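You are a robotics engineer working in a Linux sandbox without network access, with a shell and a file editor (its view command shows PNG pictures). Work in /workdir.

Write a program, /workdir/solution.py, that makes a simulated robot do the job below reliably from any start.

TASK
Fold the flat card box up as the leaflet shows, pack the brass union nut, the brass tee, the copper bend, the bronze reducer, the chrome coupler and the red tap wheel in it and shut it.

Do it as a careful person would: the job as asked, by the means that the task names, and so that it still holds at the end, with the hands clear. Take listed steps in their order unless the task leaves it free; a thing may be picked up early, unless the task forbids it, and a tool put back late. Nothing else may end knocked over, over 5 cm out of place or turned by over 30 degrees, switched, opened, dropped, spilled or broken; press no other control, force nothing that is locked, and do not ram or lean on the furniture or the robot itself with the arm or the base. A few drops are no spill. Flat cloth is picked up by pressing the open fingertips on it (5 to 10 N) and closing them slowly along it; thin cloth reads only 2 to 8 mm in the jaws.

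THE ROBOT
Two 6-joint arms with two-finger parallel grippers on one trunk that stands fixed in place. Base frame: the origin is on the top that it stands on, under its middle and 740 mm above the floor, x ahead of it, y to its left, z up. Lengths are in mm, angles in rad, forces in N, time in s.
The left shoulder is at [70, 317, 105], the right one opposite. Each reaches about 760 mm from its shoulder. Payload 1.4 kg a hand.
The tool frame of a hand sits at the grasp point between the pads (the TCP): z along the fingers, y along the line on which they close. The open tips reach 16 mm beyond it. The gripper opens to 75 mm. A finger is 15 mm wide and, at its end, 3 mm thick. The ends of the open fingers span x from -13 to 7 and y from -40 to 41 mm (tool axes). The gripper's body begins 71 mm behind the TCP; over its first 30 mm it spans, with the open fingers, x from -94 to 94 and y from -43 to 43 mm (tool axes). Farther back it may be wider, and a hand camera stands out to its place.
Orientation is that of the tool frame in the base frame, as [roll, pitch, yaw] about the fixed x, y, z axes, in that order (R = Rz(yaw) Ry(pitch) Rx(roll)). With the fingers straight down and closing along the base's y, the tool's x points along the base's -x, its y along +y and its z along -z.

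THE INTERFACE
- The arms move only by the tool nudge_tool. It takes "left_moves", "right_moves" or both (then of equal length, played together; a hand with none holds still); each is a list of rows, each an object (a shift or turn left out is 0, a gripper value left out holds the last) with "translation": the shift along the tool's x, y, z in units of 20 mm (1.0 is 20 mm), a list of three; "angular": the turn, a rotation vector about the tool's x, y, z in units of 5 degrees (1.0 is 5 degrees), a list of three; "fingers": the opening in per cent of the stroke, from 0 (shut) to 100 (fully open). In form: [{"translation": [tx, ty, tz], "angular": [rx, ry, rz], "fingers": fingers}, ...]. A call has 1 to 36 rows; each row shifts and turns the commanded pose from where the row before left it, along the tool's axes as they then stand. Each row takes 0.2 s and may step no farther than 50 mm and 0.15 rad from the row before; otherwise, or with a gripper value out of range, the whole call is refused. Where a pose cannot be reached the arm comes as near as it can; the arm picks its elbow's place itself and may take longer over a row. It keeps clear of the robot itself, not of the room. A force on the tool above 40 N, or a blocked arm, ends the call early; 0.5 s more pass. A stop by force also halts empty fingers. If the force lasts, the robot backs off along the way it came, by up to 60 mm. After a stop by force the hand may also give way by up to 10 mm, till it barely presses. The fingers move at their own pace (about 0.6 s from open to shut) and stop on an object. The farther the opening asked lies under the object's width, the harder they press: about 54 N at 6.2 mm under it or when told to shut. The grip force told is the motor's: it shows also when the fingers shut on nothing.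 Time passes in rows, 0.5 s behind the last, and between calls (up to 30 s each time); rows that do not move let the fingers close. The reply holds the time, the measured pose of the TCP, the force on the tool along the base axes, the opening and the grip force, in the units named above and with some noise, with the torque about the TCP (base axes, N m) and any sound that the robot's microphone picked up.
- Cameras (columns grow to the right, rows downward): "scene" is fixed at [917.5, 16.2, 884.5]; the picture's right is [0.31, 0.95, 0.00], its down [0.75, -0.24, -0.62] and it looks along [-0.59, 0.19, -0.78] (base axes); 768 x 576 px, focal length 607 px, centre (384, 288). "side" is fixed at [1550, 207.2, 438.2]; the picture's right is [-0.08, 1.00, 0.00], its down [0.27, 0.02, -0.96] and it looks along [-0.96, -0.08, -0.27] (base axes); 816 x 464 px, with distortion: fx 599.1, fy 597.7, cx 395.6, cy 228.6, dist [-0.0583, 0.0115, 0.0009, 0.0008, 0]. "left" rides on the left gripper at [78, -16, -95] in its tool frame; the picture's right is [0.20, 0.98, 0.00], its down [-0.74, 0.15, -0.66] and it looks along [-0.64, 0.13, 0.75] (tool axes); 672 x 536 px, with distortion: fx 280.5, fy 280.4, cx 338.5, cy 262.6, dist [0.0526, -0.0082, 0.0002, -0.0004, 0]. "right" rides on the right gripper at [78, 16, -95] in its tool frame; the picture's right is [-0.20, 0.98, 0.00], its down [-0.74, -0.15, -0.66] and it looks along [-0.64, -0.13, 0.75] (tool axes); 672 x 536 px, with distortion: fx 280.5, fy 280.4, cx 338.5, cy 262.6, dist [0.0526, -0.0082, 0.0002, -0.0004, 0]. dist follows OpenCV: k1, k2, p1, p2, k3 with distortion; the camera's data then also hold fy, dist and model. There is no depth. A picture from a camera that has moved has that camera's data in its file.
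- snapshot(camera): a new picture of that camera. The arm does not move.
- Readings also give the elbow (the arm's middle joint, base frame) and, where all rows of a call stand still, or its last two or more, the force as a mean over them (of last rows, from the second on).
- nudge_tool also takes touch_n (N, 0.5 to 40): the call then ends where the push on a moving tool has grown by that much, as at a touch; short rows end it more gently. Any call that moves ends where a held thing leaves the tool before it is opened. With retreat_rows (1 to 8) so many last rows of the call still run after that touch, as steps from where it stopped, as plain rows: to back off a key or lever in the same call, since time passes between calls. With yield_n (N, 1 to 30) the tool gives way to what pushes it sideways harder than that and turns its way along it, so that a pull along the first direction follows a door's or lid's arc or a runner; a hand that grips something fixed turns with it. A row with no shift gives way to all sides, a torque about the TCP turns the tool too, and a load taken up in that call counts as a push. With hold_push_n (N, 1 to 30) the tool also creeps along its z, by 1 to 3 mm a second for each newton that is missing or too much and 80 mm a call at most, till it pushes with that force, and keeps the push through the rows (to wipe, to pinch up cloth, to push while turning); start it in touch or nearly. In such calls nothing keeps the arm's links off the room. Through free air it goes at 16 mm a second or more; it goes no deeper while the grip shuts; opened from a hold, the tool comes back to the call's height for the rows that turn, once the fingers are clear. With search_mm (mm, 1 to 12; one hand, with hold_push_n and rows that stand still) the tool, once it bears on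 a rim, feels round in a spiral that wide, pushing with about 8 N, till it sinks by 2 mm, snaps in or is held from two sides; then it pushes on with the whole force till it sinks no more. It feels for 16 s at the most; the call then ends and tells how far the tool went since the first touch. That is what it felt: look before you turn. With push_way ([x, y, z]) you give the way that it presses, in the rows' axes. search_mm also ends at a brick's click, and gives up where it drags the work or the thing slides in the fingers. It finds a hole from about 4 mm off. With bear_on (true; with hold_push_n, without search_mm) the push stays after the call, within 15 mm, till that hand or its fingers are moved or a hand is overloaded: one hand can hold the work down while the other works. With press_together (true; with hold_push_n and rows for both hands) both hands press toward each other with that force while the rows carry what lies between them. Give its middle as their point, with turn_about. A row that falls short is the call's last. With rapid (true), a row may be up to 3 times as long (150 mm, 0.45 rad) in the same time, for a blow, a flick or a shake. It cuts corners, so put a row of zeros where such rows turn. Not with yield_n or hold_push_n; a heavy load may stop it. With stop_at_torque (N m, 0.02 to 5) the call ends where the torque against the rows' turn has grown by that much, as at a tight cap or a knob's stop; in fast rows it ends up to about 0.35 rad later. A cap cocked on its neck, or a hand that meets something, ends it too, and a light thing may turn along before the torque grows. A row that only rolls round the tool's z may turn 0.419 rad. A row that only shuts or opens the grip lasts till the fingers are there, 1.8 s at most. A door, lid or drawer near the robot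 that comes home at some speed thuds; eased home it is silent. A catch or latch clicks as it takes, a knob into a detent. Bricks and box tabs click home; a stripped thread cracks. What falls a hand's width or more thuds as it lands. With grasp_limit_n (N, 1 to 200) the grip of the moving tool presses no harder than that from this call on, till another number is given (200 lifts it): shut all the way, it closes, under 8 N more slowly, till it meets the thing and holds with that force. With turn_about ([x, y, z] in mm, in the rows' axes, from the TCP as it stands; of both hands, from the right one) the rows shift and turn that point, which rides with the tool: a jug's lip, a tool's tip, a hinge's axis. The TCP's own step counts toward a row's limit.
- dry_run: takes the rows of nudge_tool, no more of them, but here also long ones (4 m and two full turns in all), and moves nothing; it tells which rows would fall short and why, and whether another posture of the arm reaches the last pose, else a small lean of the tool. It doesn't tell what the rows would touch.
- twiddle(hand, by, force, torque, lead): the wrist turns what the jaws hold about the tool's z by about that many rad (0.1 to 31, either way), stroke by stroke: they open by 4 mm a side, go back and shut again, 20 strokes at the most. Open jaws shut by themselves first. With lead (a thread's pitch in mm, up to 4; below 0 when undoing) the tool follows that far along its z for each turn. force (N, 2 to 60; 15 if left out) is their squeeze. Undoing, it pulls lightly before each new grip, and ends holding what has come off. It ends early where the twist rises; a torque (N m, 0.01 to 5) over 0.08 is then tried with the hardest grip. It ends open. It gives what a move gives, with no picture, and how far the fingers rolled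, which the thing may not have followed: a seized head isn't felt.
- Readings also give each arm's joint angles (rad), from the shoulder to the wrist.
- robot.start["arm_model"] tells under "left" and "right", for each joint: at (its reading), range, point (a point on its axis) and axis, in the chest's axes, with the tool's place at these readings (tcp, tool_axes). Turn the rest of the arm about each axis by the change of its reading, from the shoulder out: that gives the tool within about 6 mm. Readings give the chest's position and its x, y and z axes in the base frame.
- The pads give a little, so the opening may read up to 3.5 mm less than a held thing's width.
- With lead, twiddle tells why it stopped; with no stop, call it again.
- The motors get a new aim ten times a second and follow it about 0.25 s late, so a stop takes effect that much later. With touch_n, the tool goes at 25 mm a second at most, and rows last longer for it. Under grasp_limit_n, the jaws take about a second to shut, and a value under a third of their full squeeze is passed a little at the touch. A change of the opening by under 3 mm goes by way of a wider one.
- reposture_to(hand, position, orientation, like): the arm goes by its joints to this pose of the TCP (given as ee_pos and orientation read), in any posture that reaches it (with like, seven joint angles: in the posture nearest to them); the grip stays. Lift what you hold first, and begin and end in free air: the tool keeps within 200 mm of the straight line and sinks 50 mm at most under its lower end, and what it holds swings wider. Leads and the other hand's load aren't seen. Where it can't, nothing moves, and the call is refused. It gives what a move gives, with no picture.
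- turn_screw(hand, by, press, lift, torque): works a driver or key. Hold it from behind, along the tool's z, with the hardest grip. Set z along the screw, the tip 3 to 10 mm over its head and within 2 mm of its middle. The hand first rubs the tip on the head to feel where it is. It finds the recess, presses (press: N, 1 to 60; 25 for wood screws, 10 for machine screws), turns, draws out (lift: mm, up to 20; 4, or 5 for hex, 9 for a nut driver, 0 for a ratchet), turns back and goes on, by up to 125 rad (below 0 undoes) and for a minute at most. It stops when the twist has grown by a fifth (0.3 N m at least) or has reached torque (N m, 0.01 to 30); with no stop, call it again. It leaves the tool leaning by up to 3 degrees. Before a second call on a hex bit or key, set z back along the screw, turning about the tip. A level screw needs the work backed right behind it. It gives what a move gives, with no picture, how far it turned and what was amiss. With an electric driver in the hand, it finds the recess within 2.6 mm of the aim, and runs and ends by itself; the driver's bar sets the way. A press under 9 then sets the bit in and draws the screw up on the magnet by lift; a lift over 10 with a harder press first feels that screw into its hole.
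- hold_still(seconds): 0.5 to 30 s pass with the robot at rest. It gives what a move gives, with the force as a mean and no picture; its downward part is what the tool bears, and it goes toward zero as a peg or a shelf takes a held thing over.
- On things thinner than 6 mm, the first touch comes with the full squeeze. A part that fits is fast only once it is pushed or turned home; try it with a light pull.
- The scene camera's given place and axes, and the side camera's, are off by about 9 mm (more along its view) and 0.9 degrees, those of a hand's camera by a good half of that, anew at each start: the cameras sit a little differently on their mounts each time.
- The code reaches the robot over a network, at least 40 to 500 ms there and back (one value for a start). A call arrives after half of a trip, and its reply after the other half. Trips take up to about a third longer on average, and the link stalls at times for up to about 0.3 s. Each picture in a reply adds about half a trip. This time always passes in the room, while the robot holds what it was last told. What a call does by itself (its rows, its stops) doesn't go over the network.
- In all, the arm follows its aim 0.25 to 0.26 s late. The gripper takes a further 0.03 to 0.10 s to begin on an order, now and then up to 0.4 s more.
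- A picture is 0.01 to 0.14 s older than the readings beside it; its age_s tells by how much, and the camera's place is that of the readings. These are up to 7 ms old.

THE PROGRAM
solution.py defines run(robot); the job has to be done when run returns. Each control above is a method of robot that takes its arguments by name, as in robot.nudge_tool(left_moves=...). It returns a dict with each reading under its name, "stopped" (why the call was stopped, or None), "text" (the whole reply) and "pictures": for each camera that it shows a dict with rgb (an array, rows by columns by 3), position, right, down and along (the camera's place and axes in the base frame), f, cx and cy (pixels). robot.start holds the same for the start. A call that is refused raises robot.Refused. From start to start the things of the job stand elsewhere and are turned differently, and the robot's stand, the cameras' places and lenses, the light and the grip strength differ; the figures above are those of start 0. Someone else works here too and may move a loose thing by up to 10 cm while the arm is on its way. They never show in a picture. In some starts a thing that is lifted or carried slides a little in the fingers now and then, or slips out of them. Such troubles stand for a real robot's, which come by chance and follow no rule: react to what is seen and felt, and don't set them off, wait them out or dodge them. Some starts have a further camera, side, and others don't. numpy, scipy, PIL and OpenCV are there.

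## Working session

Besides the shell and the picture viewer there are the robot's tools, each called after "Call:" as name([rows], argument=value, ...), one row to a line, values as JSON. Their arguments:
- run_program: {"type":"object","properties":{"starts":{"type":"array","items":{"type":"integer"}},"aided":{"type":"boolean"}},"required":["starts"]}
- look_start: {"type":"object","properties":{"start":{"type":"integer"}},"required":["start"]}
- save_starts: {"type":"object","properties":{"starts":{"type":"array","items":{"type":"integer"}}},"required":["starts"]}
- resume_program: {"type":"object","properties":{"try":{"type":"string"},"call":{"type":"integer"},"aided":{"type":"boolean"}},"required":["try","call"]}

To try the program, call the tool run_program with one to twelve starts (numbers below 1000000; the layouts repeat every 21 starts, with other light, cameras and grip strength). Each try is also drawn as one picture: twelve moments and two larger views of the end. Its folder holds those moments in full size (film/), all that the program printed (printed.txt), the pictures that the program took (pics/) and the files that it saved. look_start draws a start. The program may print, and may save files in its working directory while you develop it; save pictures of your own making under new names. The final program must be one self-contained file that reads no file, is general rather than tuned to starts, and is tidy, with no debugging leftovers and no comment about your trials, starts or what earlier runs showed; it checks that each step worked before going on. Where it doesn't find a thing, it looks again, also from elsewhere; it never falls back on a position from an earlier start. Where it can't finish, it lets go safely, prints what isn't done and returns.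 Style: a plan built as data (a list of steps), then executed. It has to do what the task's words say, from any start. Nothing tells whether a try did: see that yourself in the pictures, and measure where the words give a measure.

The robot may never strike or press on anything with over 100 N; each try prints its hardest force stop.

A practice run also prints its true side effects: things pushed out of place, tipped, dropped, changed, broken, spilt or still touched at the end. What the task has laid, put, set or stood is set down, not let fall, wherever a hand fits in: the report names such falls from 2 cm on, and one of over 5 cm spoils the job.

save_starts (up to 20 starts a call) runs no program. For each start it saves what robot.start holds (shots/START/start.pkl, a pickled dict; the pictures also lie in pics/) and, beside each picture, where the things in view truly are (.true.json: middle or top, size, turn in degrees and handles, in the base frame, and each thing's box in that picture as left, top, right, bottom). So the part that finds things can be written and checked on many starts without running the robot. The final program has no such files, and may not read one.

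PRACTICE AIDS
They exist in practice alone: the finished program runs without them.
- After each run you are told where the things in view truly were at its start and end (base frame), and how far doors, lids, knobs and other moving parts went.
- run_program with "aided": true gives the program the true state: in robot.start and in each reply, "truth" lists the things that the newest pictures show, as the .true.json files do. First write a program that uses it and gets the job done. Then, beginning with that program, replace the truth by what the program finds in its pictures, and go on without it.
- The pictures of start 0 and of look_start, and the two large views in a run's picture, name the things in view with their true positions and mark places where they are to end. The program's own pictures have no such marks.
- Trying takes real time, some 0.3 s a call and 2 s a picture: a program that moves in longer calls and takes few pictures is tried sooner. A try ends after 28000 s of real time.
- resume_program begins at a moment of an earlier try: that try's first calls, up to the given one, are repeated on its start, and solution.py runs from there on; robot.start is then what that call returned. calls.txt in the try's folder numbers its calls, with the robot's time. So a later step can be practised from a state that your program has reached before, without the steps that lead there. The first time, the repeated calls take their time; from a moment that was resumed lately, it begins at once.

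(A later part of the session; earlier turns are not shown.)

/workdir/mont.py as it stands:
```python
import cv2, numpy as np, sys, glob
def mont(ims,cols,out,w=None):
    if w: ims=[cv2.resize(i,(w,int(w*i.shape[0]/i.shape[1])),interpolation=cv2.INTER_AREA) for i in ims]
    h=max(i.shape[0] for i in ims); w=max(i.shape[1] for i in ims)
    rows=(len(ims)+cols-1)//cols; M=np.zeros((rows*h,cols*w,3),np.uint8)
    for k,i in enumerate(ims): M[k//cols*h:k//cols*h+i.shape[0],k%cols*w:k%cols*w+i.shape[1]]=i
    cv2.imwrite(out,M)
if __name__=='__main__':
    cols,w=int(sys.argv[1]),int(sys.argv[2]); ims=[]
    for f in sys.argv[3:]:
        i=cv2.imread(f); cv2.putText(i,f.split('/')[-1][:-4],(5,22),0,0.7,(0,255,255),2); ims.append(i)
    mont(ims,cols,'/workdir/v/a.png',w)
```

Call:
run_program(starts=[5027,5028,5029,5030,5031,5032,5033,5034,5046])

```text
start 5027: the program ran to its end; ended at 850 s after 494 calls; force stops 0; side effects: none; picture: runs/097_start5027/film.png
truly, at the start (base frame, mm): flat card box middle [207.0, 99.0, 2.0], turned 24.0 degrees; brass union nut middle [535.0, 226.0, 12.0], turned 146.0 degrees; flat card box inside top [206.0, 100.0, 3.0], turned 24.0 degrees; brass tee middle [484.0, 262.0, 14.0], turned 146.0 degrees; copper bend middle [425.0, 299.0, 13.0], turned 146.0 degrees; bronze reducer middle [496.0, 168.0, 14.0], turned 146.0 degrees; chrome coupler middle [444.0, 202.0, 14.0], turned 146.0 degrees; red tap wheel middle [393.0, 237.0, 13.0], turned 146.0 degrees; fittings tray middle [462.0, 229.0, 6.0], turned 146.0 degrees; flat card box right back ear middle [279.0, 230.0, 2.0], turned to 0.0 degrees (shut 90.0, open 0.0); flat card box right lid wing middle [234.0, 308.0, 2.0], turned to 0.0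 degrees (shut 90.0, open 0.0); flat card box right side middle [316.0, 147.0, 2.0], turned to 0.0 degrees (shut 90.0, open 0.0); pink t-shirt middle [326.0, 487.0, 35.0], its own corners (two of the hem, then the upper outer ends) [[380.0, 427.0, 2.0], [313.0, 468.0, 1.0], [384.0, 568.0, 1.0], [317.0, 393.0, 3.0]], the middle of its top edge [298.0, 589.0, 2.0], 17% lying open; flat card box right front ear middle [354.0, 60.0, 2.0], turned to -0.0 degrees (shut 90.0, open 0.0); flat card box back wall middle [170.0, 183.0, 2.0], turned to -0.0 degrees (shut 90.0, open 0.0); flat card box lid middle [135.0, 262.0, 2.0], turned to -0.0 degrees (shut 90.0, open 0.0)
truly, at the end (base frame, mm): flat card box middle [270.0, 6.0, 2.0], turned 1.0 degrees; brass union nut middle [217.0, 25.0, 11.0], turned 30.0 degrees; flat card box inside top [270.0, 7.0, 3.0], turned 1.0 degrees; brass tee middle [271.0, 29.0, 13.0], turned 91.0 degrees; copper bend middle [321.0, 38.0, 12.0], turned 93.0 degrees; bronze reducer middle [217.0, -10.0, 13.0], turned 58.0 degrees; chrome coupler middle [267.0, -17.0, 13.0], turned 90.0 degrees; red tap wheel middle [320.0, -13.0, 12.0], turned 61.0 degrees; pink t-shirt middle [326.0, 487.0, 35.0], its own corners (two of the hem, then the upper outer ends) [[380.0, 427.0, 2.0], [313.0, 468.0, 1.0], [384.0, 568.0, 1.0], [317.0, 393.0, 3.0]], the middle of its top edge [298.0, 589.0, 2.0], 17% lying open; fittings tray middle [461.0, 223.0, 6.0], turned 147.0 degrees; flat card box right back ear middle [340.0, 70.0, 24.0], turned to 95.7 degrees (shut 90.0, open 0.0); flat card box back wall middle [269.0, 75.0, 24.0], turned to 88.4 degrees (shut 90.0, open 0.0); flat card box right front ear middle [339.0, -59.0, 24.0], turned to 89.6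 degrees (shut 90.0, open 0.0); flat card box wall top middle [271.0, -61.0, 47.0], turned to 87.0 degrees (shut 90.0, open 0.0); flat card box front wall middle [271.0, -64.0, 24.0], turned to 89.3 degrees (shut 90.0, open 0.0); flat card box left back ear middle [198.0, 67.0, 24.0], turned to 96.9 degrees (shut 90.0, open 0.0)
truly, parts that move: flat card box right back ear turns from 90 (shut) to 0 (open) degrees: 0 at the start, -1.3 to 172 on the way, 95.7 at the end; flat card box right lid wing turns from 90 (shut) to 0 (open) degrees: 0 at the start, 0 to 167.6 on the way, 94.3 at the end; flat card box right side turns from 90 (shut) to 0 (open) degrees: 0 at the start, 0 to 135.4 on the way, 89.1 at the end; flat card box right front ear turns from 90 (shut) to 0 (open) degrees: -0 at the start, -2.2 to 145.9 on the way, 89.6 at the end; flat card box back wall turns from 90 (shut) to 0 (open) degrees: -0 at the start, -3.4 to 90.8 on the way, 88.4 at the end; flat card box lid turns from 90 (shut) to 0 (open) degrees: -0 at the start, -1.5 to 94.6 on the way, 94.6 at the end; flat card box inner wall turns from 90 (shut) to 0 (open) degrees: 0 at the start, 0 to 110.2 on the way, 92.1 at the end; flat card box lid flap turns from 90 (shut) to 0 (open) degrees: 0 at the start, 0 to 108.2 on the way, 85.2 at the end
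The box is folded, packed and shut.

start 5028: the program ran to its end; ended at 883 s after 481 calls; force stops 0; side effects: none; picture: runs/097_start5028/film.png
truly, at the start (base frame, mm): flat card box middle [192.0, 91.0, 2.0], turned 50.0 degrees; brass union nut middle [486.0, 177.0, 12.0], turned 35.0 degrees; flat card box inside top [190.0, 92.0, 3.0], turned 50.0 degrees; brass tee middle [537.0, 211.0, 14.0], turned 35.0 degrees; copper bend middle [594.0, 253.0, 13.0], turned 35.0 degrees; bronze reducer middle [445.0, 234.0, 14.0], turned 35.0 degrees; chrome coupler middle [496.0, 270.0, 14.0], turned 35.0 degrees; red tap wheel middle [546.0, 305.0, 13.0], turned 35.0 degrees; fittings tray middle [514.0, 243.0, 6.0], turned 35.0 degrees; pink t-shirt middle [291.0, 452.0, 35.0], its own corners (two of the hem, then the upper outer ends) [[344.0, 392.0, 2.0], [278.0, 432.0, 1.0], [349.0, 533.0, 1.0], [282.0, 357.0, 3.0]], the middle of its top edge [263.0, 554.0, 2.0], 17% lying open; flat card box right side middle [267.0, 183.0, 2.0], turned to 0.0 degrees (shut 90.0, open 0.0); flat card box right front ear middle [340.0, 123.0, 2.0], turned to -0.0 degrees (shut 90.0, open 0.0); flat card box right back ear middle [197.0, 241.0, 2.0], turned to 0.0 degrees (shut 90.0, open 0.0); flat card box right lid wing middle [121.0, 290.0, 2.0], turned to 0.0 degrees (shut 90.0, open 0.0); flat card box front wall middle [262.0, 33.0, 2.0], turned to -0.0 degrees (shut 90.0, open 0.0); flat card box wall top middle [282.0, 16.0, 2.0], turned to -0.0 degrees (shut 90.0, open 0.0)
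truly, at the end (base frame, mm): flat card box middle [259.0, -3.0, 2.0], turned 0.0 degrees; brass union nut middle [205.0, 20.0, 11.0], turned -54.0 degrees; flat card box inside top [259.0, -2.0, 3.0], turned 0.0 degrees; brass tee middle [257.0, 21.0, 13.0], turned -89.0 degrees; copper bend middle [309.0, 17.0, 12.0], turned -90.0 degrees; bronze reducer middle [204.0, -28.0, 13.0], turned -57.0 degrees; chrome coupler middle [256.0, -29.0, 13.0], turned -91.0 degrees; red tap wheel middle [308.0, -28.0, 12.0], turned -66.0 degrees; pink t-shirt middle [291.0, 452.0, 35.0], its own corners (two of the hem, then the upper outer ends) [[344.0, 392.0, 2.0], [278.0, 432.0, 1.0], [349.0, 533.0, 1.0], [282.0, 357.0, 3.0]], the middle of its top edge [263.0, 554.0, 2.0], 17% lying open; fittings tray middle [515.0, 241.0, 6.0], turned 37.0 degrees; flat card box right back ear middle [330.0, 59.0, 24.0], turned to 97.2 degrees (shut 90.0, open 0.0); flat card box back wall middle [258.0, 66.0, 24.0], turned to 88.4 degrees (shut 90.0, open 0.0); flat card box right front ear middle [327.0, -69.0, 24.0], turned to 89.6 degrees (shut 90.0, open 0.0); flat card box wall top middle [259.0, -69.0, 47.0], turned to 87.8 degrees (shut 90.0, open 0.0); flat card box front wall middle [259.0, -73.0, 24.0], turned to 89.3 degrees (shut 90.0, open 0.0); flat card box inner wall middle [259.0, -66.0, 25.0], turned to 91.3 degrees (shut 90.0, open 0.0)
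truly, parts that move: flat card box right side turns from 90 (shut) to 0 (open) degrees: 0 at the start, 0 to 135.1 on the way, 89.2 at the end; flat card box right front ear turns from 90 (shut) to 0 (open) degrees: -0 at the start, -1.7 to 150.5 on the way, 89.6 at the end; flat card box right back ear turns from 90 (shut) to 0 (open) degrees: 0 at the start, -1.4 to 172 on the way, 97.2 at the end; flat card box right lid wing turns from 90 (shut) to 0 (open) degrees: 0 at the start, 0 to 168.9 on the way, 95.3 at the end; flat card box front wall turns from 90 (shut) to 0 (open) degrees: -0 at the start, -0.5 to 91.4 on the way, 89.3 at the end; flat card box wall top turns from 90 (shut) to 0 (open) degrees: -0 at the start, -0 to 98.5 on the way, 87.8 at the end; flat card box inner wall turns from 90 (shut) to 0 (open) degrees: 0 at the start, 0 to 110 on the way, 91.3 at the end; flat card box left front ear turns from 90 (shut) to 0 (open) degrees: -0 at the start, -12.5 to 147.4 on the way, 89.6 at the end
The box is folded, packed and shut.

start 5029: the program ran to its end; ended at 568 s after 329 calls; force stops 0; side effects: none; picture: runs/097_start5029/film.png
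truly, at the start (base frame, mm): flat card box middle [214.0, 62.0, 2.0], turned 64.0 degrees; brass union nut middle [478.0, 380.0, 12.0], turned -125.0 degrees; flat card box inside top [213.0, 63.0, 3.0], turned 64.0 degrees; brass tee middle [442.0, 330.0, 14.0], turned -125.0 degrees; copper bend middle [403.0, 271.0, 13.0], turned -125.0 degrees; bronze reducer middle [536.0, 340.0, 14.0], turned -125.0 degrees; chrome coupler middle [501.0, 289.0, 14.0], turned -125.0 degrees; red tap wheel middle [466.0, 238.0, 13.0], turned -125.0 degrees; fittings tray middle [474.0, 307.0, 6.0], turned -125.0 degrees; pink t-shirt middle [291.0, 452.0, 35.0], its own corners (two of the hem, then the upper outer ends) [[344.0, 392.0, 2.0], [278.0, 432.0, 1.0], [349.0, 533.0, 1.0], [282.0, 357.0, 3.0]], the middle of its top edge [263.0, 554.0, 2.0], 17% lying open; flat card box right front ear middle [351.0, 127.0, 2.0], turned to -0.0 degrees (shut 90.0, open 0.0); flat card box right side middle [266.0, 169.0, 2.0], turned to 0.0 degrees (shut 90.0, open 0.0); flat card box right back ear middle [184.0, 209.0, 2.0], turned to 0.0 degrees (shut 90.0, open 0.0); flat card box left front ear middle [247.0, -86.0, 2.0], turned to -0.0 degrees (shut 90.0, open 0.0); flat card box front wall middle [297.0, 22.0, 2.0], turned to -0.0 degrees (shut 90.0, open 0.0); flat card box wall top middle [320.0, 10.0, 2.0], turned to -0.0 degrees (shut 90.0, open 0.0)
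truly, at the end (base frame, mm): flat card box middle [340.0, -49.0, 2.0], turned 46.0 degrees; brass union nut middle [478.0, 380.0, 12.0], turned -125.0 degrees; flat card box inside top [339.0, -48.0, 3.0], turned 46.0 degrees; brass tee middle [442.0, 330.0, 14.0], turned -125.0 degrees; copper bend middle [403.0, 271.0, 13.0], turned -125.0 degrees; bronze reducer middle [536.0, 340.0, 14.0], turned -125.0 degrees; chrome coupler middle [501.0, 289.0, 14.0], turned -125.0 degrees; red tap wheel middle [466.0, 238.0, 13.0], turned -125.0 degrees; pink t-shirt middle [291.0, 452.0, 35.0], its own corners (two of the hem, then the upper outer ends) [[344.0, 392.0, 2.0], [278.0, 432.0, 1.0], [349.0, 533.0, 1.0], [282.0, 357.0, 3.0]], the middle of its top edge [263.0, 554.0, 2.0], 17% lying open; fittings tray middle [474.0, 307.0, 6.0], turned -125.0 degrees; flat card box left front ear middle [342.0, -155.0, 30.0], turned to 72.7 degrees (shut 90.0, open 0.0); flat card box right lid wing middle [284.0, 155.0, 2.0], turned to 0.1 degrees (shut 90.0, open 0.0); flat card box inner wall middle [421.0, -126.0, 22.0], turned to 61.8 degrees (shut 90.0, open 0.0); flat card box wall top middle [424.0, -129.0, -1.0], turned to 52.7 degrees (shut 90.0, open 0.0); flat card box left side middle [270.0, -123.0, 23.0], turned to 75.2 degrees (shut 90.0, open 0.0); flat card box front wall middle [407.0, -112.0, -1.0], turned to -6.7 degrees (shut 90.0, open 0.0)
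truly, parts that move: flat card box right front ear turns from 90 (shut) to 0 (open) degrees: -0 at the start, -3.1 to 152.8 on the way, 85.2 at the end; flat card box right side turns from 90 (shut) to 0 (open) degrees: 0 at the start, 0 to 135.9 on the way, 74.2 at the end; flat card box right back ear turns from 90 (shut) to 0 (open) degrees: 0 at the start, -1.1 to 172 on the way, 96.3 at the end; flat card box left front ear turns from 90 (shut) to 0 (open) degrees: -0 at the start, -3 to 146.8 on the way, 72.7 at the end; flat card box front wall turns from 90 (shut) to 0 (open) degrees: -0 at the start, -23.8 to 92.3 on the way, -6.7 at the end; flat card box wall top turns from 90 (shut) to 0 (open) degrees: -0 at the start, -0 to 96.9 on the way, 52.7 at the end; flat card box inner wall turns from 90 (shut) to 0 (open) degrees: 0 at the start, 0 to 109.4 on the way, 61.8 at the end; flat card box right lid wing turns from 90 (shut) to 0 (open) degrees: 0 at the start, 0 to 0.1 on the way, 0.1 at the end
Not yet done: press its tabs into the slots.
Not yet done: press its tabs into the slots.
Not yet done: press its tabs into the slots.
Not yet done: press its tabs into the slots.
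Stopped, as the step 'press its tabs into the slots' does not work. Not done: press its tabs into the slots; raise the back wall and the lid; fold in the right wing; fold in the left wing; fold in the flap; set the right wing upright; set the left wing upright; raise the lid again; pack the brass union nut; pack the brass tee; pack the copper bend; pack the bronze reducer; pack the chrome coupler; pack the red tap wheel; see that all six are in the box; swing the lid over; tuck the flap in; press the lid home; take the hands away.

start 5030: the program ran to its end; ended at 904 s after 489 calls; force stops 0; side effects: none; picture: runs/097_start5030/film.png
truly, at the start (base frame, mm): flat card box middle [245.0, 71.0, 2.0], turned 38.0 degrees; brass union nut middle [503.0, 412.0, 12.0], turned -74.0 degrees; flat card box inside top [243.0, 72.0, 3.0], turned 38.0 degrees; brass tee middle [518.0, 352.0, 14.0], turned -74.0 degrees; copper bend middle [538.0, 285.0, 13.0], turned -75.0 degrees; bronze reducer middle [570.0, 431.0, 14.0], turned -74.0 degrees; chrome coupler middle [587.0, 371.0, 14.0], turned -74.0 degrees; red tap wheel middle [604.0, 311.0, 13.0], turned -74.0 degrees; pink t-shirt middle [321.0, 493.0, 33.0], its own corners (two of the hem, then the upper outer ends) [[380.0, 426.0, 2.0], [313.0, 468.0, 1.0], [384.0, 568.0, 1.0], [317.0, 393.0, 3.0]], the middle of its top edge [299.0, 590.0, 2.0], 17% lying open; flat card box inner wall middle [332.0, -43.0, 2.0], turned to 0.0 degrees (shut 90.0, open 0.0); flat card box wall top middle [317.0, -22.0, 2.0], turned to -0.0 degrees (shut 90.0, open 0.0); flat card box left front ear middle [208.0, -77.0, 2.0], turned to -0.0 degrees (shut 90.0, open 0.0); flat card box front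 wall middle [301.0, -2.0, 2.0], turned to -0.0 degrees (shut 90.0, open 0.0); flat card box right lid wing middle [220.0, 280.0, 2.0], turned to 0.0 degrees (shut 90.0, open 0.0); flat card box right front ear middle [396.0, 69.0, 2.0], turned to -0.0 degrees (shut 90.0, open 0.0); flat card box lid flap middle [85.0, 276.0, 2.0], turned to 0.0 degrees (shut 90.0, open 0.0)
truly, at the end (base frame, mm): flat card box middle [259.0, 2.0, 2.0], turned 1.0 degrees; brass union nut middle [204.0, 28.0, 11.0], turned 150.0 degrees; flat card box inside top [259.0, 4.0, 3.0], turned 1.0 degrees; brass tee middle [258.0, 23.0, 13.0], turned -180.0 degrees; copper bend middle [308.0, 22.0, 12.0], turned 178.0 degrees; bronze reducer middle [203.0, -20.0, 13.0], turned 152.0 degrees; chrome coupler middle [255.0, -21.0, 13.0], turned -179.0 degrees; red tap wheel middle [306.0, -20.0, 12.0], turned -169.0 degrees; pink t-shirt middle [321.0, 493.0, 33.0], its own corners (two of the hem, then the upper outer ends) [[380.0, 426.0, 2.0], [313.0, 468.0, 1.0], [384.0, 568.0, 1.0], [317.0, 393.0, 3.0]], the middle of its top edge [299.0, 590.0, 2.0], 17% lying open; fittings tray middle [560.0, 355.0, 6.0], turned -74.0 degrees; flat card box right back ear middle [328.0, 67.0, 24.0], turned to 96.2 degrees (shut 90.0, open 0.0); flat card box back wall middle [257.0, 72.0, 24.0], turned to 88.2 degrees (shut 90.0, open 0.0); flat card box wall top middle [260.0, -64.0, 47.0], turned to 88.0 degrees (shut 90.0, open 0.0); flat card box right front ear middle [328.0, -62.0, 24.0], turned to 89.6 degrees (shut 90.0, open 0.0); flat card box front wall middle [260.0, -67.0, 24.0], turned to 89.3 degrees (shut 90.0, open 0.0); flat card box inner wall middle [260.0, -60.0, 25.0], turned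 to 91.1 degrees (shut 90.0, open 0.0)
truly, parts that move: flat card box inner wall turns from 90 (shut) to 0 (open) degrees: 0 at the start, 0 to 110.3 on the way, 91.1 at the end; flat card box wall top turns from 90 (shut) to 0 (open) degrees: -0 at the start, -0 to 98.2 on the way, 88 at the end; flat card box left front ear turns from 90 (shut) to 0 (open) degrees: -0 at the start, -13.9 to 150.1 on the way, 89.6 at the end; flat card box front wall turns from 90 (shut) to 0 (open) degrees: -0 at the start, -0.3 to 91.5 on the way, 89.3 at the end; flat card box right lid wing turns from 90 (shut) to 0 (open) degrees: 0 at the start, 0 to 169.1 on the way, 95.3 at the end; flat card box right front ear turns from 90 (shut) to 0 (open) degrees: -0 at the start, -2.9 to 149.2 on the way, 89.6 at the end; flat card box lid flap turns from 90 (shut) to 0 (open) degrees: 0 at the start, 0 to 107.8 on the way, 85 at the end; flat card box left side turns from 90 (shut) to 0 (open) degrees: 0 at the start, -0.1 to 141.1 on the way, 89.2 at the end
The box is folded, packed and shut.

start 5031: the program ran to its end; ended at 842 s after 492 calls; force stops 0; side effects: none; picture: runs/097_start5031/film.png
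truly, at the start (base frame, mm): flat card box middle [245.0, 79.0, 2.0], turned 12.0 degrees; brass union nut middle [471.0, 332.0, 12.0], turned -20.0 degrees; flat card box inside top [245.0, 81.0, 3.0], turned 12.0 degrees; brass tee middle [529.0, 310.0, 14.0], turned -20.0 degrees; copper bend middle [596.0, 287.0, 13.0], turned -20.0 degrees; bronze reducer middle [495.0, 398.0, 14.0], turned -20.0 degrees; chrome coupler middle [554.0, 377.0, 14.0], turned -20.0 degrees; red tap wheel middle [612.0, 356.0, 13.0], turned -20.0 degrees; pink t-shirt middle [326.0, 488.0, 35.0], its own corners (two of the hem, then the upper outer ends) [[380.0, 427.0, 2.0], [313.0, 468.0, 1.0], [384.0, 568.0, 1.0], [317.0, 393.0, 3.0]], the middle of its top edge [298.0, 589.0, 2.0], 17% lying open; flat card box inner wall middle [276.0, -61.0, 2.0], turned to 0.0 degrees (shut 90.0, open 0.0); flat card box wall top middle [271.0, -36.0, 2.0], turned to -0.0 degrees (shut 90.0, open 0.0); flat card box lid flap middle [190.0, 333.0, 2.0], turned to 0.0 degrees (shut 90.0, open 0.0); flat card box right front ear middle [382.0, 12.0, 2.0], turned to -0.0 degrees (shut 90.0, open 0.0); flat card box front wall middle [265.0, -11.0, 2.0], turned to -0.0 degrees (shut 90.0, open 0.0); flat card box left front ear middle [149.0, -39.0, 2.0], turned to -0.0 degrees (shut 90.0, open 0.0); flat card box right lid wing middle [313.0, 279.0, 2.0], turned to 0.0 degrees (shut 90.0, open 0.0)
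truly, at the end (base frame, mm): flat card box middle [260.0, -5.0, 2.0], turned 1.0 degrees; brass union nut middle [205.0, 16.0, 11.0], turned -150.0 degrees; flat card box inside top [260.0, -4.0, 3.0], turned 1.0 degrees; brass tee middle [257.0, 23.0, 13.0], turned -88.0 degrees; copper bend middle [307.0, 17.0, 12.0], turned -91.0 degrees; bronze reducer middle [206.0, -28.0, 13.0], turned -149.0 degrees; chrome coupler middle [258.0, -28.0, 13.0], turned -88.0 degrees; red tap wheel middle [310.0, -19.0, 12.0], turned -133.0 degrees; pink t-shirt middle [326.0, 488.0, 35.0], its own corners (two of the hem, then the upper outer ends) [[380.0, 427.0, 2.0], [313.0, 468.0, 1.0], [384.0, 568.0, 1.0], [317.0, 393.0, 3.0]], the middle of its top edge [298.0, 589.0, 2.0], 17% lying open; fittings tray middle [551.0, 336.0, 6.0], turned -20.0 degrees; flat card box right back ear middle [329.0, 61.0, 24.0], turned to 92.7 degrees (shut 90.0, open 0.0); flat card box right front ear middle [329.0, -70.0, 24.0], turned to 89.6 degrees (shut 90.0, open 0.0); flat card box wall top middle [261.0, -71.0, 47.0], turned to 86.8 degrees (shut 90.0, open 0.0); flat card box back wall middle [258.0, 65.0, 24.0], turned to 87.8 degrees (shut 90.0, open 0.0); flat card box front wall middle [261.0, -75.0, 24.0], turned to 89.4 degrees (shut 90.0, open 0.0); flat card box inner wall middle [261.0, -68.0, 25.0], turned to 93.3 degrees (shut 90.0, open 0.0)
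truly, parts that move: flat card box inner wall turns from 90 (shut) to 0 (open) degrees: 0 at the start, 0 to 109.4 on the way, 93.3 at the end; flat card box wall top turns from 90 (shut) to 0 (open) degrees: -0 at the start, -0 to 98 on the way, 86.8 at the end; flat card box lid flap turns from 90 (shut) to 0 (open) degrees: 0 at the start, 0 to 107.1 on the way, 83.3 at the end; flat card box right front ear turns from 90 (shut) to 0 (open) degrees: -0 at the start, -1.2 to 149.2 on the way, 89.6 at the end; flat card box front wall turns from 90 (shut) to 0 (open) degrees: -0 at the start, -0.4 to 91.8 on the way, 89.4 at the end; flat card box left front ear turns from 90 (shut) to 0 (open) degrees: -0 at the start, -6.9 to 147.2 on the way, 89.6 at the end; flat card box right lid wing turns from 90 (shut) to 0 (open) degrees: 0 at the start, 0 to 168.4 on the way, 94.3 at the end; flat card box right side turns from 90 (shut) to 0 (open) degrees: 0 at the start, 0 to 134.8 on the way, 89.1 at the end
The box is folded, packed and shut.

start 5032: the program ran to its end; ended at 838 s after 496 calls; force stops 0; side effects: none; picture: runs/097_start5032/film.png
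truly, at the start (base frame, mm): flat card box middle [194.0, 74.0, 2.0], turned 33.0 degrees; brass union nut middle [387.0, 200.0, 12.0], turned -41.0 degrees; flat card box inside top [193.0, 75.0, 3.0], turned 33.0 degrees; brass tee middle [432.0, 158.0, 14.0], turned -41.0 degrees; copper bend middle [486.0, 113.0, 13.0], turned -41.0 degrees; bronze reducer middle [433.0, 253.0, 14.0], turned -41.0 degrees; chrome coupler middle [479.0, 212.0, 14.0], turned -41.0 degrees; red tap wheel middle [526.0, 171.0, 13.0], turned -41.0 degrees; fittings tray middle [458.0, 188.0, 6.0], turned -41.0 degrees; flat card box right back ear middle [243.0, 215.0, 2.0], turned to 0.0 degrees (shut 90.0, open 0.0); pink t-shirt middle [326.0, 487.0, 35.0], its own corners (two of the hem, then the upper outer ends) [[380.0, 427.0, 2.0], [313.0, 468.0, 1.0], [384.0, 568.0, 1.0], [317.0, 393.0, 3.0]], the middle of its top edge [298.0, 589.0, 2.0], 17% lying open; flat card box right side middle [294.0, 139.0, 2.0], turned to 0.0 degrees (shut 90.0, open 0.0); flat card box right lid wing middle [185.0, 285.0, 2.0], turned to 0.0 degrees (shut 90.0, open 0.0); flat card box right front ear middle [346.0, 61.0, 2.0], turned to -0.0 degrees (shut 90.0, open 0.0); flat card box inner wall middle [273.0, -46.0, 2.0], turned to 0.0 degrees (shut 90.0, open 0.0); flat card box back wall middle [144.0, 150.0, 2.0], turned to -0.0 degrees (shut 90.0, open 0.0)
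truly, at the end (base frame, mm): flat card box middle [258.0, -4.0, 2.0], turned 1.0 degrees; brass union nut middle [208.0, 21.0, 11.0], turned -130.0 degrees; flat card box inside top [258.0, -2.0, 3.0], turned 1.0 degrees; brass tee middle [255.0, 22.0, 13.0], turned -91.0 degrees; copper bend middle [307.0, 19.0, 12.0], turned -86.0 degrees; bronze reducer middle [205.0, -29.0, 13.0], turned -151.0 degrees; chrome coupler middle [256.0, -28.0, 13.0], turned -91.0 degrees; red tap wheel middle [309.0, -21.0, 12.0], turned -121.0 degrees; pink t-shirt middle [326.0, 487.0, 35.0], its own corners (two of the hem, then the upper outer ends) [[380.0, 427.0, 2.0], [313.0, 468.0, 1.0], [384.0, 568.0, 1.0], [317.0, 393.0, 3.0]], the middle of its top edge [298.0, 589.0, 2.0], 17% lying open; fittings tray middle [457.0, 188.0, 6.0], turned -41.0 degrees; flat card box right back ear middle [327.0, 61.0, 24.0], turned to 95.3 degrees (shut 90.0, open 0.0); flat card box back wall middle [256.0, 66.0, 24.0], turned to 88.1 degrees (shut 90.0, open 0.0); flat card box wall top middle [259.0, -70.0, 47.0], turned to 88.3 degrees (shut 90.0, open 0.0); flat card box right front ear middle [327.0, -68.0, 24.0], turned to 89.6 degrees (shut 90.0, open 0.0); flat card box front wall middle [259.0, -73.0, 24.0], turned to 89.4 degrees (shut 90.0, open 0.0); flat card box inner wall middle [259.0, -66.0, 25.0], turned to 91.6 degrees (shut 90.0, open 0.0)
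truly, parts that move: flat card box right back ear turns from 90 (shut) to 0 (open) degrees: 0 at the start, -1.3 to 172 on the way, 95.3 at the end; flat card box right side turns from 90 (shut) to 0 (open) degrees: 0 at the start, 0 to 135.3 on the way, 89.2 at the end; flat card box right lid wing turns from 90 (shut) to 0 (open) degrees: 0 at the start, 0 to 169.6 on the way, 94.9 at the end; flat card box right front ear turns from 90 (shut) to 0 (open) degrees: -0 at the start, -1.9 to 147.4 on the way, 89.6 at the end; flat card box inner wall turns from 90 (shut) to 0 (open) degrees: 0 at the start, 0 to 109.7 on the way, 91.6 at the end; flat card box back wall turns from 90 (shut) to 0 (open) degrees: -0 at the start, -4 to 90.8 on the way, 88.1 at the end; flat card box wall top turns from 90 (shut) to 0 (open) degrees: -0 at the start, -0 to 97.9 on the way, 88.3 at the end; flat card box lid turns from 90 (shut) to 0 (open) degrees: -0 at the start, -0.8 to 94.7 on the way, 94.7 at the end
The box is folded, packed and shut.

start 5033: the program ran to its end; ended at 879 s after 503 calls; force stops 0; side effects: none; picture: runs/097_start5033/film.png
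truly, at the start (base frame, mm): flat card box middle [202.0, 58.0, 2.0], turned 33.0 degrees; brass union nut middle [416.0, 238.0, 12.0], turned -37.0 degrees; flat card box inside top [201.0, 60.0, 3.0], turned 33.0 degrees; brass tee middle [465.0, 200.0, 14.0], turned -37.0 degrees; copper bend middle [521.0, 159.0, 13.0], turned -37.0 degrees; bronze reducer middle [459.0, 294.0, 14.0], turned -37.0 degrees; chrome coupler middle [508.0, 257.0, 14.0], turned -37.0 degrees; red tap wheel middle [557.0, 219.0, 13.0], turned -37.0 degrees; fittings tray middle [489.0, 231.0, 6.0], turned -37.0 degrees; flat card box right back ear middle [253.0, 199.0, 2.0], turned to 0.0 degrees (shut 90.0, open 0.0); pink t-shirt middle [326.0, 487.0, 35.0], its own corners (two of the hem, then the upper outer ends) [[380.0, 427.0, 2.0], [313.0, 468.0, 1.0], [384.0, 568.0, 1.0], [317.0, 393.0, 3.0]], the middle of its top edge [298.0, 589.0, 2.0], 17% lying open; flat card box right side middle [303.0, 122.0, 2.0], turned to 0.0 degrees (shut 90.0, open 0.0); flat card box right lid wing middle [196.0, 269.0, 2.0], turned to 0.0 degrees (shut 90.0, open 0.0); flat card box right front ear middle [353.0, 43.0, 2.0], turned to -0.0 degrees (shut 90.0, open 0.0); flat card box inner wall middle [279.0, -62.0, 2.0], turned to 0.0 degrees (shut 90.0, open 0.0); flat card box wall top middle [266.0, -41.0, 2.0], turned to -0.0 degrees (shut 90.0, open 0.0)
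truly, at the end (base frame, mm): flat card box middle [266.0, 1.0, 2.0], turned 0.0 degrees; brass union nut middle [211.0, 25.0, 11.0], turned -150.0 degrees; flat card box inside top [266.0, 3.0, 3.0], turned 0.0 degrees; brass tee middle [266.0, 28.0, 13.0], turned -92.0 degrees; copper bend middle [317.0, 24.0, 12.0], turned -87.0 degrees; bronze reducer middle [215.0, -25.0, 13.0], turned -149.0 degrees; chrome coupler middle [262.0, -20.0, 13.0], turned -91.0 degrees; red tap wheel middle [316.0, -21.0, 12.0], turned -136.0 degrees; pink t-shirt middle [326.0, 487.0, 35.0], its own corners (two of the hem, then the upper outer ends) [[380.0, 427.0, 2.0], [313.0, 468.0, 1.0], [384.0, 568.0, 1.0], [317.0, 393.0, 3.0]], the middle of its top edge [298.0, 589.0, 2.0], 17% lying open; fittings tray middle [488.0, 230.0, 6.0], turned -37.0 degrees; flat card box right back ear middle [337.0, 67.0, 24.0], turned to 90.1 degrees (shut 90.0, open 0.0); flat card box back wall middle [265.0, 71.0, 24.0], turned to 87.5 degrees (shut 90.0, open 0.0); flat card box right front ear middle [334.0, -64.0, 24.0], turned to 89.6 degrees (shut 90.0, open 0.0); flat card box wall top middle [266.0, -65.0, 47.0], turned to 88.0 degrees (shut 90.0, open 0.0); flat card box front wall middle [266.0, -68.0, 24.0], turned to 89.3 degrees (shut 90.0, open 0.0); flat card box inner wall middle [266.0, -61.0, 25.0], turned to 91.1 degrees (shut 90.0, open 0.0)
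truly, parts that move: flat card box right back ear turns from 90 (shut) to 0 (open) degrees: 0 at the start, -1.2 to 172 on the way, 90.1 at the end; flat card box right side turns from 90 (shut) to 0 (open) degrees: 0 at the start, 0 to 135.5 on the way, 89.2 at the end; flat card box right lid wing turns from 90 (shut) to 0 (open) degrees: 0 at the start, 0 to 168.5 on the way, 94.6 at the end; flat card box right front ear turns from 90 (shut) to 0 (open) degrees: -0 at the start, -2.3 to 151.6 on the way, 89.6 at the end; flat card box inner wall turns from 90 (shut) to 0 (open) degrees: 0 at the start, 0 to 109.5 on the way, 91.1 at the end; flat card box wall top turns from 90 (shut) to 0 (open) degrees: -0 at the start, -0 to 97.8 on the way, 88 at the end; flat card box front wall turns from 90 (shut) to 0 (open) degrees: -0 at the start, -0.6 to 92 on the way, 89.3 at the end; flat card box lid turns from 90 (shut) to 0 (open) degrees: -0 at the start, -0.7 to 95.4 on the way, 95.4 at the end
The box is folded, packed and shut.

start 5034: the program ran to its end; ended at 974 s after 485 calls; force stops 0; side effects: none; picture: runs/097_start5034/film.png
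truly, at the start (base frame, mm): flat card box middle [251.0, 98.0, 2.0], turned 67.0 degrees; brass union nut middle [539.0, 238.0, 12.0], turned 32.0 degrees; flat card box inside top [249.0, 98.0, 3.0], turned 67.0 degrees; brass tee middle [592.0, 269.0, 14.0], turned 32.0 degrees; copper bend middle [651.0, 308.0, 13.0], turned 32.0 degrees; bronze reducer middle [502.0, 297.0, 14.0], turned 32.0 degrees; chrome coupler middle [554.0, 330.0, 14.0], turned 32.0 degrees; red tap wheel middle [606.0, 363.0, 13.0], turned 32.0 degrees; pink t-shirt middle [323.0, 491.0, 33.0], its own corners (two of the hem, then the upper outer ends) [[380.0, 427.0, 2.0], [313.0, 468.0, 1.0], [384.0, 568.0, 1.0], [317.0, 393.0, 3.0]], the middle of its top edge [299.0, 590.0, 2.0], 17% lying open; flat card box right lid wing middle [126.0, 268.0, 2.0], turned to 0.0 degrees (shut 90.0, open 0.0); flat card box left front ear middle [292.0, -49.0, 2.0], turned to -0.0 degrees (shut 90.0, open 0.0); flat card box right back ear middle [212.0, 242.0, 2.0], turned to 0.0 degrees (shut 90.0, open 0.0); flat card box inner wall middle [383.0, 42.0, 2.0], turned to 0.0 degrees (shut 90.0, open 0.0); flat card box left side middle [205.0, -12.0, 2.0], turned to 0.0 degrees (shut 90.0, open 0.0); flat card box right side middle [297.0, 208.0, 2.0], turned to 0.0 degrees (shut 90.0, open 0.0); flat card box wall top middle [359.0, 52.0, 2.0], turned to -0.0 degrees (shut 90.0, open 0.0)
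truly, at the end (base frame, mm): flat card box middle [265.0, 11.0, 2.0], turned 1.0 degrees; brass union nut middle [210.0, 30.0, 11.0], turned -83.0 degrees; flat card box inside top [265.0, 12.0, 3.0], turned 1.0 degrees; brass tee middle [265.0, 36.0, 13.0], turned -89.0 degrees; copper bend middle [313.0, 28.0, 12.0], turned -92.0 degrees; bronze reducer middle [213.0, -15.0, 13.0], turned -90.0 degrees; chrome coupler middle [264.0, -15.0, 13.0], turned -88.0 degrees; red tap wheel middle [315.0, -15.0, 12.0], turned -71.0 degrees; pink t-shirt middle [323.0, 491.0, 33.0], its own corners (two of the hem, then the upper outer ends) [[380.0, 427.0, 2.0], [313.0, 468.0, 1.0], [384.0, 568.0, 1.0], [317.0, 393.0, 3.0]], the middle of its top edge [299.0, 590.0, 2.0], 17% lying open; fittings tray middle [572.0, 302.0, 6.0], turned 32.0 degrees; flat card box right back ear middle [335.0, 75.0, 24.0], turned to 95.4 degrees (shut 90.0, open 0.0); flat card box back wall middle [264.0, 80.0, 24.0], turned to 88.2 degrees (shut 90.0, open 0.0); flat card box right front ear middle [334.0, -54.0, 24.0], turned to 89.6 degrees (shut 90.0, open 0.0); flat card box wall top middle [266.0, -55.0, 47.0], turned to 89.6 degrees (shut 90.0, open 0.0); flat card box left back ear middle [193.0, 73.0, 24.0], turned to 95.3 degrees (shut 90.0, open 0.0); flat card box front wall middle [266.0, -59.0, 24.0], turned to 89.4 degrees (shut 90.0, open 0.0)
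truly, parts that move: flat card box right lid wing turns from 90 (shut) to 0 (open) degrees: 0 at the start, 0 to 169 on the way, 96.5 at the end; flat card box left front ear turns from 90 (shut) to 0 (open) degrees: -0 at the start, -5.4 to 148.6 on the way, 89.6 at the end; flat card box right back ear turns from 90 (shut) to 0 (open) degrees: 0 at the start, -1.2 to 172 on the way, 95.4 at the end; flat card box inner wall turns from 90 (shut) to 0 (open) degrees: 0 at the start, 0 to 108.9 on the way, 90.9 at the end; flat card box left side turns from 90 (shut) to 0 (open) degrees: 0 at the start, 0 to 137.1 on the way, 89.2 at the end; flat card box right side turns from 90 (shut) to 0 (open) degrees: 0 at the start, 0 to 135.7 on the way, 89.2 at the end; flat card box wall top turns from 90 (shut) to 0 (open) degrees: -0 at the start, -0 to 98.4 on the way, 89.6 at the end; flat card box front wall turns from 90 (shut) to 0 (open) degrees: -0 at the start, -1 to 91.9 on the way, 89.4 at the end
The box is folded, packed and shut.

start 5046: the program ran to its end; ended at 986 s after 492 calls; force stops 0; side effects: none; picture: runs/097_start5046/film.png
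truly, at the start (base frame, mm): flat card box middle [213.0, 71.0, 2.0], turned 32.0 degrees; brass union nut middle [608.0, 348.0, 12.0], turned 157.0 degrees; flat card box inside top [212.0, 73.0, 3.0], turned 32.0 degrees; brass tee middle [552.0, 374.0, 14.0], turned 157.0 degrees; copper bend middle [487.0, 401.0, 13.0], turned 156.0 degrees; bronze reducer middle [580.0, 284.0, 14.0], turned 157.0 degrees; chrome coupler middle [523.0, 309.0, 14.0], turned 157.0 degrees; red tap wheel middle [466.0, 333.0, 13.0], turned 157.0 degrees; pink t-shirt middle [326.0, 487.0, 35.0], its own corners (two of the hem, then the upper outer ends) [[380.0, 427.0, 2.0], [313.0, 468.0, 1.0], [384.0, 568.0, 1.0], [317.0, 393.0, 3.0]], the middle of its top edge [298.0, 589.0, 2.0], 17% lying open; flat card box inner wall middle [288.0, -51.0, 2.0], turned to 0.0 degrees (shut 90.0, open 0.0); flat card box wall top middle [275.0, -29.0, 2.0], turned to -0.0 degrees (shut 90.0, open 0.0); flat card box front wall middle [261.0, -7.0, 2.0], turned to -0.0 degrees (shut 90.0, open 0.0); flat card box right lid wing middle [210.0, 282.0, 2.0], turned to 0.0 degrees (shut 90.0, open 0.0); flat card box left front ear middle [161.0, -71.0, 2.0], turned to -0.0 degrees (shut 90.0, open 0.0); flat card box lid flap middle [76.0, 293.0, 2.0], turned to 0.0 degrees (shut 90.0, open 0.0); flat card box right front ear middle [364.0, 54.0, 2.0], turned to -0.0 degrees (shut 90.0, open 0.0)
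truly, at the end (base frame, mm): flat card box middle [266.0, 3.0, 2.0], turned 1.0 degrees; brass union nut middle [213.0, 28.0, 11.0], turned 30.0 degrees; flat card box inside top [266.0, 4.0, 3.0], turned 1.0 degrees; brass tee middle [264.0, 33.0, 13.0], turned 90.0 degrees; copper bend middle [318.0, 32.0, 12.0], turned 91.0 degrees; bronze reducer middle [212.0, -16.0, 13.0], turned 66.0 degrees; chrome coupler middle [261.0, -12.0, 13.0], turned 90.0 degrees; red tap wheel middle [315.0, -16.0, 12.0], turned 58.0 degrees; pink t-shirt middle [326.0, 487.0, 35.0], its own corners (two of the hem, then the upper outer ends) [[380.0, 427.0, 2.0], [313.0, 468.0, 1.0], [384.0, 568.0, 1.0], [317.0, 393.0, 3.0]], the middle of its top edge [298.0, 589.0, 2.0], 17% lying open; fittings tray middle [535.0, 334.0, 6.0], turned 157.0 degrees; flat card box right back ear middle [336.0, 65.0, 24.0], turned to 99.0 degrees (shut 90.0, open 0.0); flat card box back wall middle [265.0, 72.0, 24.0], turned to 88.6 degrees (shut 90.0, open 0.0); flat card box wall top middle [266.0, -63.0, 47.0], turned to 89.0 degrees (shut 90.0, open 0.0); flat card box right front ear middle [334.0, -62.0, 24.0], turned to 89.6 degrees (shut 90.0, open 0.0); flat card box front wall middle [266.0, -67.0, 24.0], turned to 89.4 degrees (shut 90.0, open 0.0); flat card box left back ear middle [193.0, 63.0, 24.0], turned to 98.9 degrees (shut 90.0, open 0.0)
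truly, parts that move: flat card box inner wall turns from 90 (shut) to 0 (open) degrees: 0 at the start, 0 to 109.1 on the way, 90.7 at the end; flat card box wall top turns from 90 (shut) to 0 (open) degrees: -0 at the start, -0 to 98.3 on the way, 89 at the end; flat card box front wall turns from 90 (shut) to 0 (open) degrees: -0 at the start, -0.6 to 91.4 on the way, 89.4 at the end; flat card box right lid wing turns from 90 (shut) to 0 (open) degrees: 0 at the start, 0 to 167.9 on the way, 95.6 at the end; flat card box left front ear turns from 90 (shut) to 0 (open) degrees: -0 at the start, -20 to 149.1 on the way, 89.6 at the end; flat card box lid flap turns from 90 (shut) to 0 (open) degrees: 0 at the start, 0 to 108.1 on the way, 85.1 at the end; flat card box right front ear turns from 90 (shut) to 0 (open) degrees: -0 at the start, -1.8 to 153.1 on the way, 89.6 at the end; flat card box right back ear turns from 90 (shut) to 0 (open) degrees: 0 at the start, -1.3 to 171.6 on the way, 99 at the end
The box is folded, packed and shut.
```

```bash
cd /workdir; P=runs/097_start5029/pics; ls $P | grep png | tail -28 | tr '\n' ' '; echo; sed -n 195,330p runs/097_start5029/calls.txt | awk '{printf "%s:%s:%s ", $1,$2,substr($4,1,4)}'; ls runs/097_start5029/film; python3 mont.py 4 490 $(ls $P/*.png | tail -20)
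```

```text
090_right.png 093_right.png 097_right.png 100_right.png 104_right.png 108_right.png 110_scene.png 113_left.png 114_right.png 132_right.png 137_left.png 138_right.png 157_left.png 178_left.png 197_left.png 202_left.png 206_left.png 207_right.png 228_right.png 245_right.png 250_right.png 260_right.png 278_right.png 280_right.png 313_right.png 332_right.png 350_right.png 368_right.png 
195:303.9:nudg 196:305.1:nudg 197:306.1:nudg 198:307.2:nudg 199:308.2:nudg 200:309.2:nudg 201:310.2:nudg 202:311.3:nudg 203:312.3:nudg 204:313.4:nudg 205:314.4:nudg 206:315.2:nudg 207:316.7:hold 208:318.5:nudg 209:322.0:nudg 210:322.1:snap 211:325.8:nudg 212:328.0:nudg 213:331.3:nudg 214:331.3:snap 215:334.1:nudg 216:340.6:nudg 217:343.0:nudg 218:344.8:nudg 219:350.4:nudg 220:352.0:hold 221:354.6:nudg 222:359.5:nudg 223:359.6:snap 224:365.0:nudg 225:367.4:nudg 226:369.2:nudg 227:370.5:nudg 228:373.9:nudg 229:376.0:hold 230:378.7:nudg 231:379.5:repo 232:380.3:repo 233:381.5:nudg 234:382.9:nudg 235:385.1:hold 236:387.1:nudg 237:388.5:nudg 238:390.1:nudg 239:390.2:snap 240:392.5:nudg 241:392.5:snap 242:395.7:nudg 243:396.9:nudg 244:402.9:nudg 245:404.7:nudg 246:405.5:nudg 247:407.3:nudg 248:409.4:nudg 249:411.5:hold 250:414.1:nudg 251:414.9:nudg 252:417.2:nudg 253:419.0:nudg 254:421.1:hold 255:423.5:nudg 256:425.1:nudg 257:426.3:nudg 258:427.9:hold 259:428.9:nudg 260:430.4:nudg 261:431.9:nudg 262:434.4:nudg 263:436.4:hold 264:438.7:nudg 265:439.6:nudg 266:441.3:nudg 267:444.4:nudg 268:447.2:nudg 269:448.3:hold 270:450.5:nudg 271:455.9:nudg 272:455.9:snap 273:458.1:nudg 274:459.7:nudg 275:461.1:nudg 276:462.1:nudg 277:463.5:nudg 278:464.4:nudg 279:466.9:nudg 280:468.9:hold 281:471.2:nudg 282:472.2:nudg 283:473.8:nudg 284:476.8:nudg 285:479.6:nudg 286:480.7:hold 287:482.9:nudg 288:488.2:nudg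 289:488.3:snap 290:490.3:nudg 291:491.9:nudg 292:493.3:nudg 293:494.3:nudg 294:495.7:nudg 295:496.7:nudg 296:499.1:nudg 297:501.1:hold 298:503.3:nudg 299:504.3:nudg 300:505.9:nudg 301:509.1:nudg 302:511.9:nudg 303:512.9:hold 304:515.1:nudg 305:520.4:nudg 306:520.5:snap 307:522.5:nudg 308:524.1:nudg 309:525.5:nudg 310:526.5:nudg 311:527.9:nudg 312:528.8:nudg 313:531.2:nudg 314:533.3:hold 315:535.5:nudg 316:536.5:nudg 317:538.3:nudg 318:541.3:nudg 319:544.1:nudg 320:545.2:hold 321:547.6:nudg 322:552.9:nudg 323:553.0:snap 324:556.1:nudg 325:558.3:nudg 326:559.6:nudg 327:561.2:nudg 328:564.6:nudg 329:567.9:nudg 00_0s.png
01_16s.png
02_46s.png
03_71s.png
04_105s.png
05_132s.png
06_189s.png
07_237s.png
08_331s.png
09_411s.png
10_537s.png
11_568s.png
```

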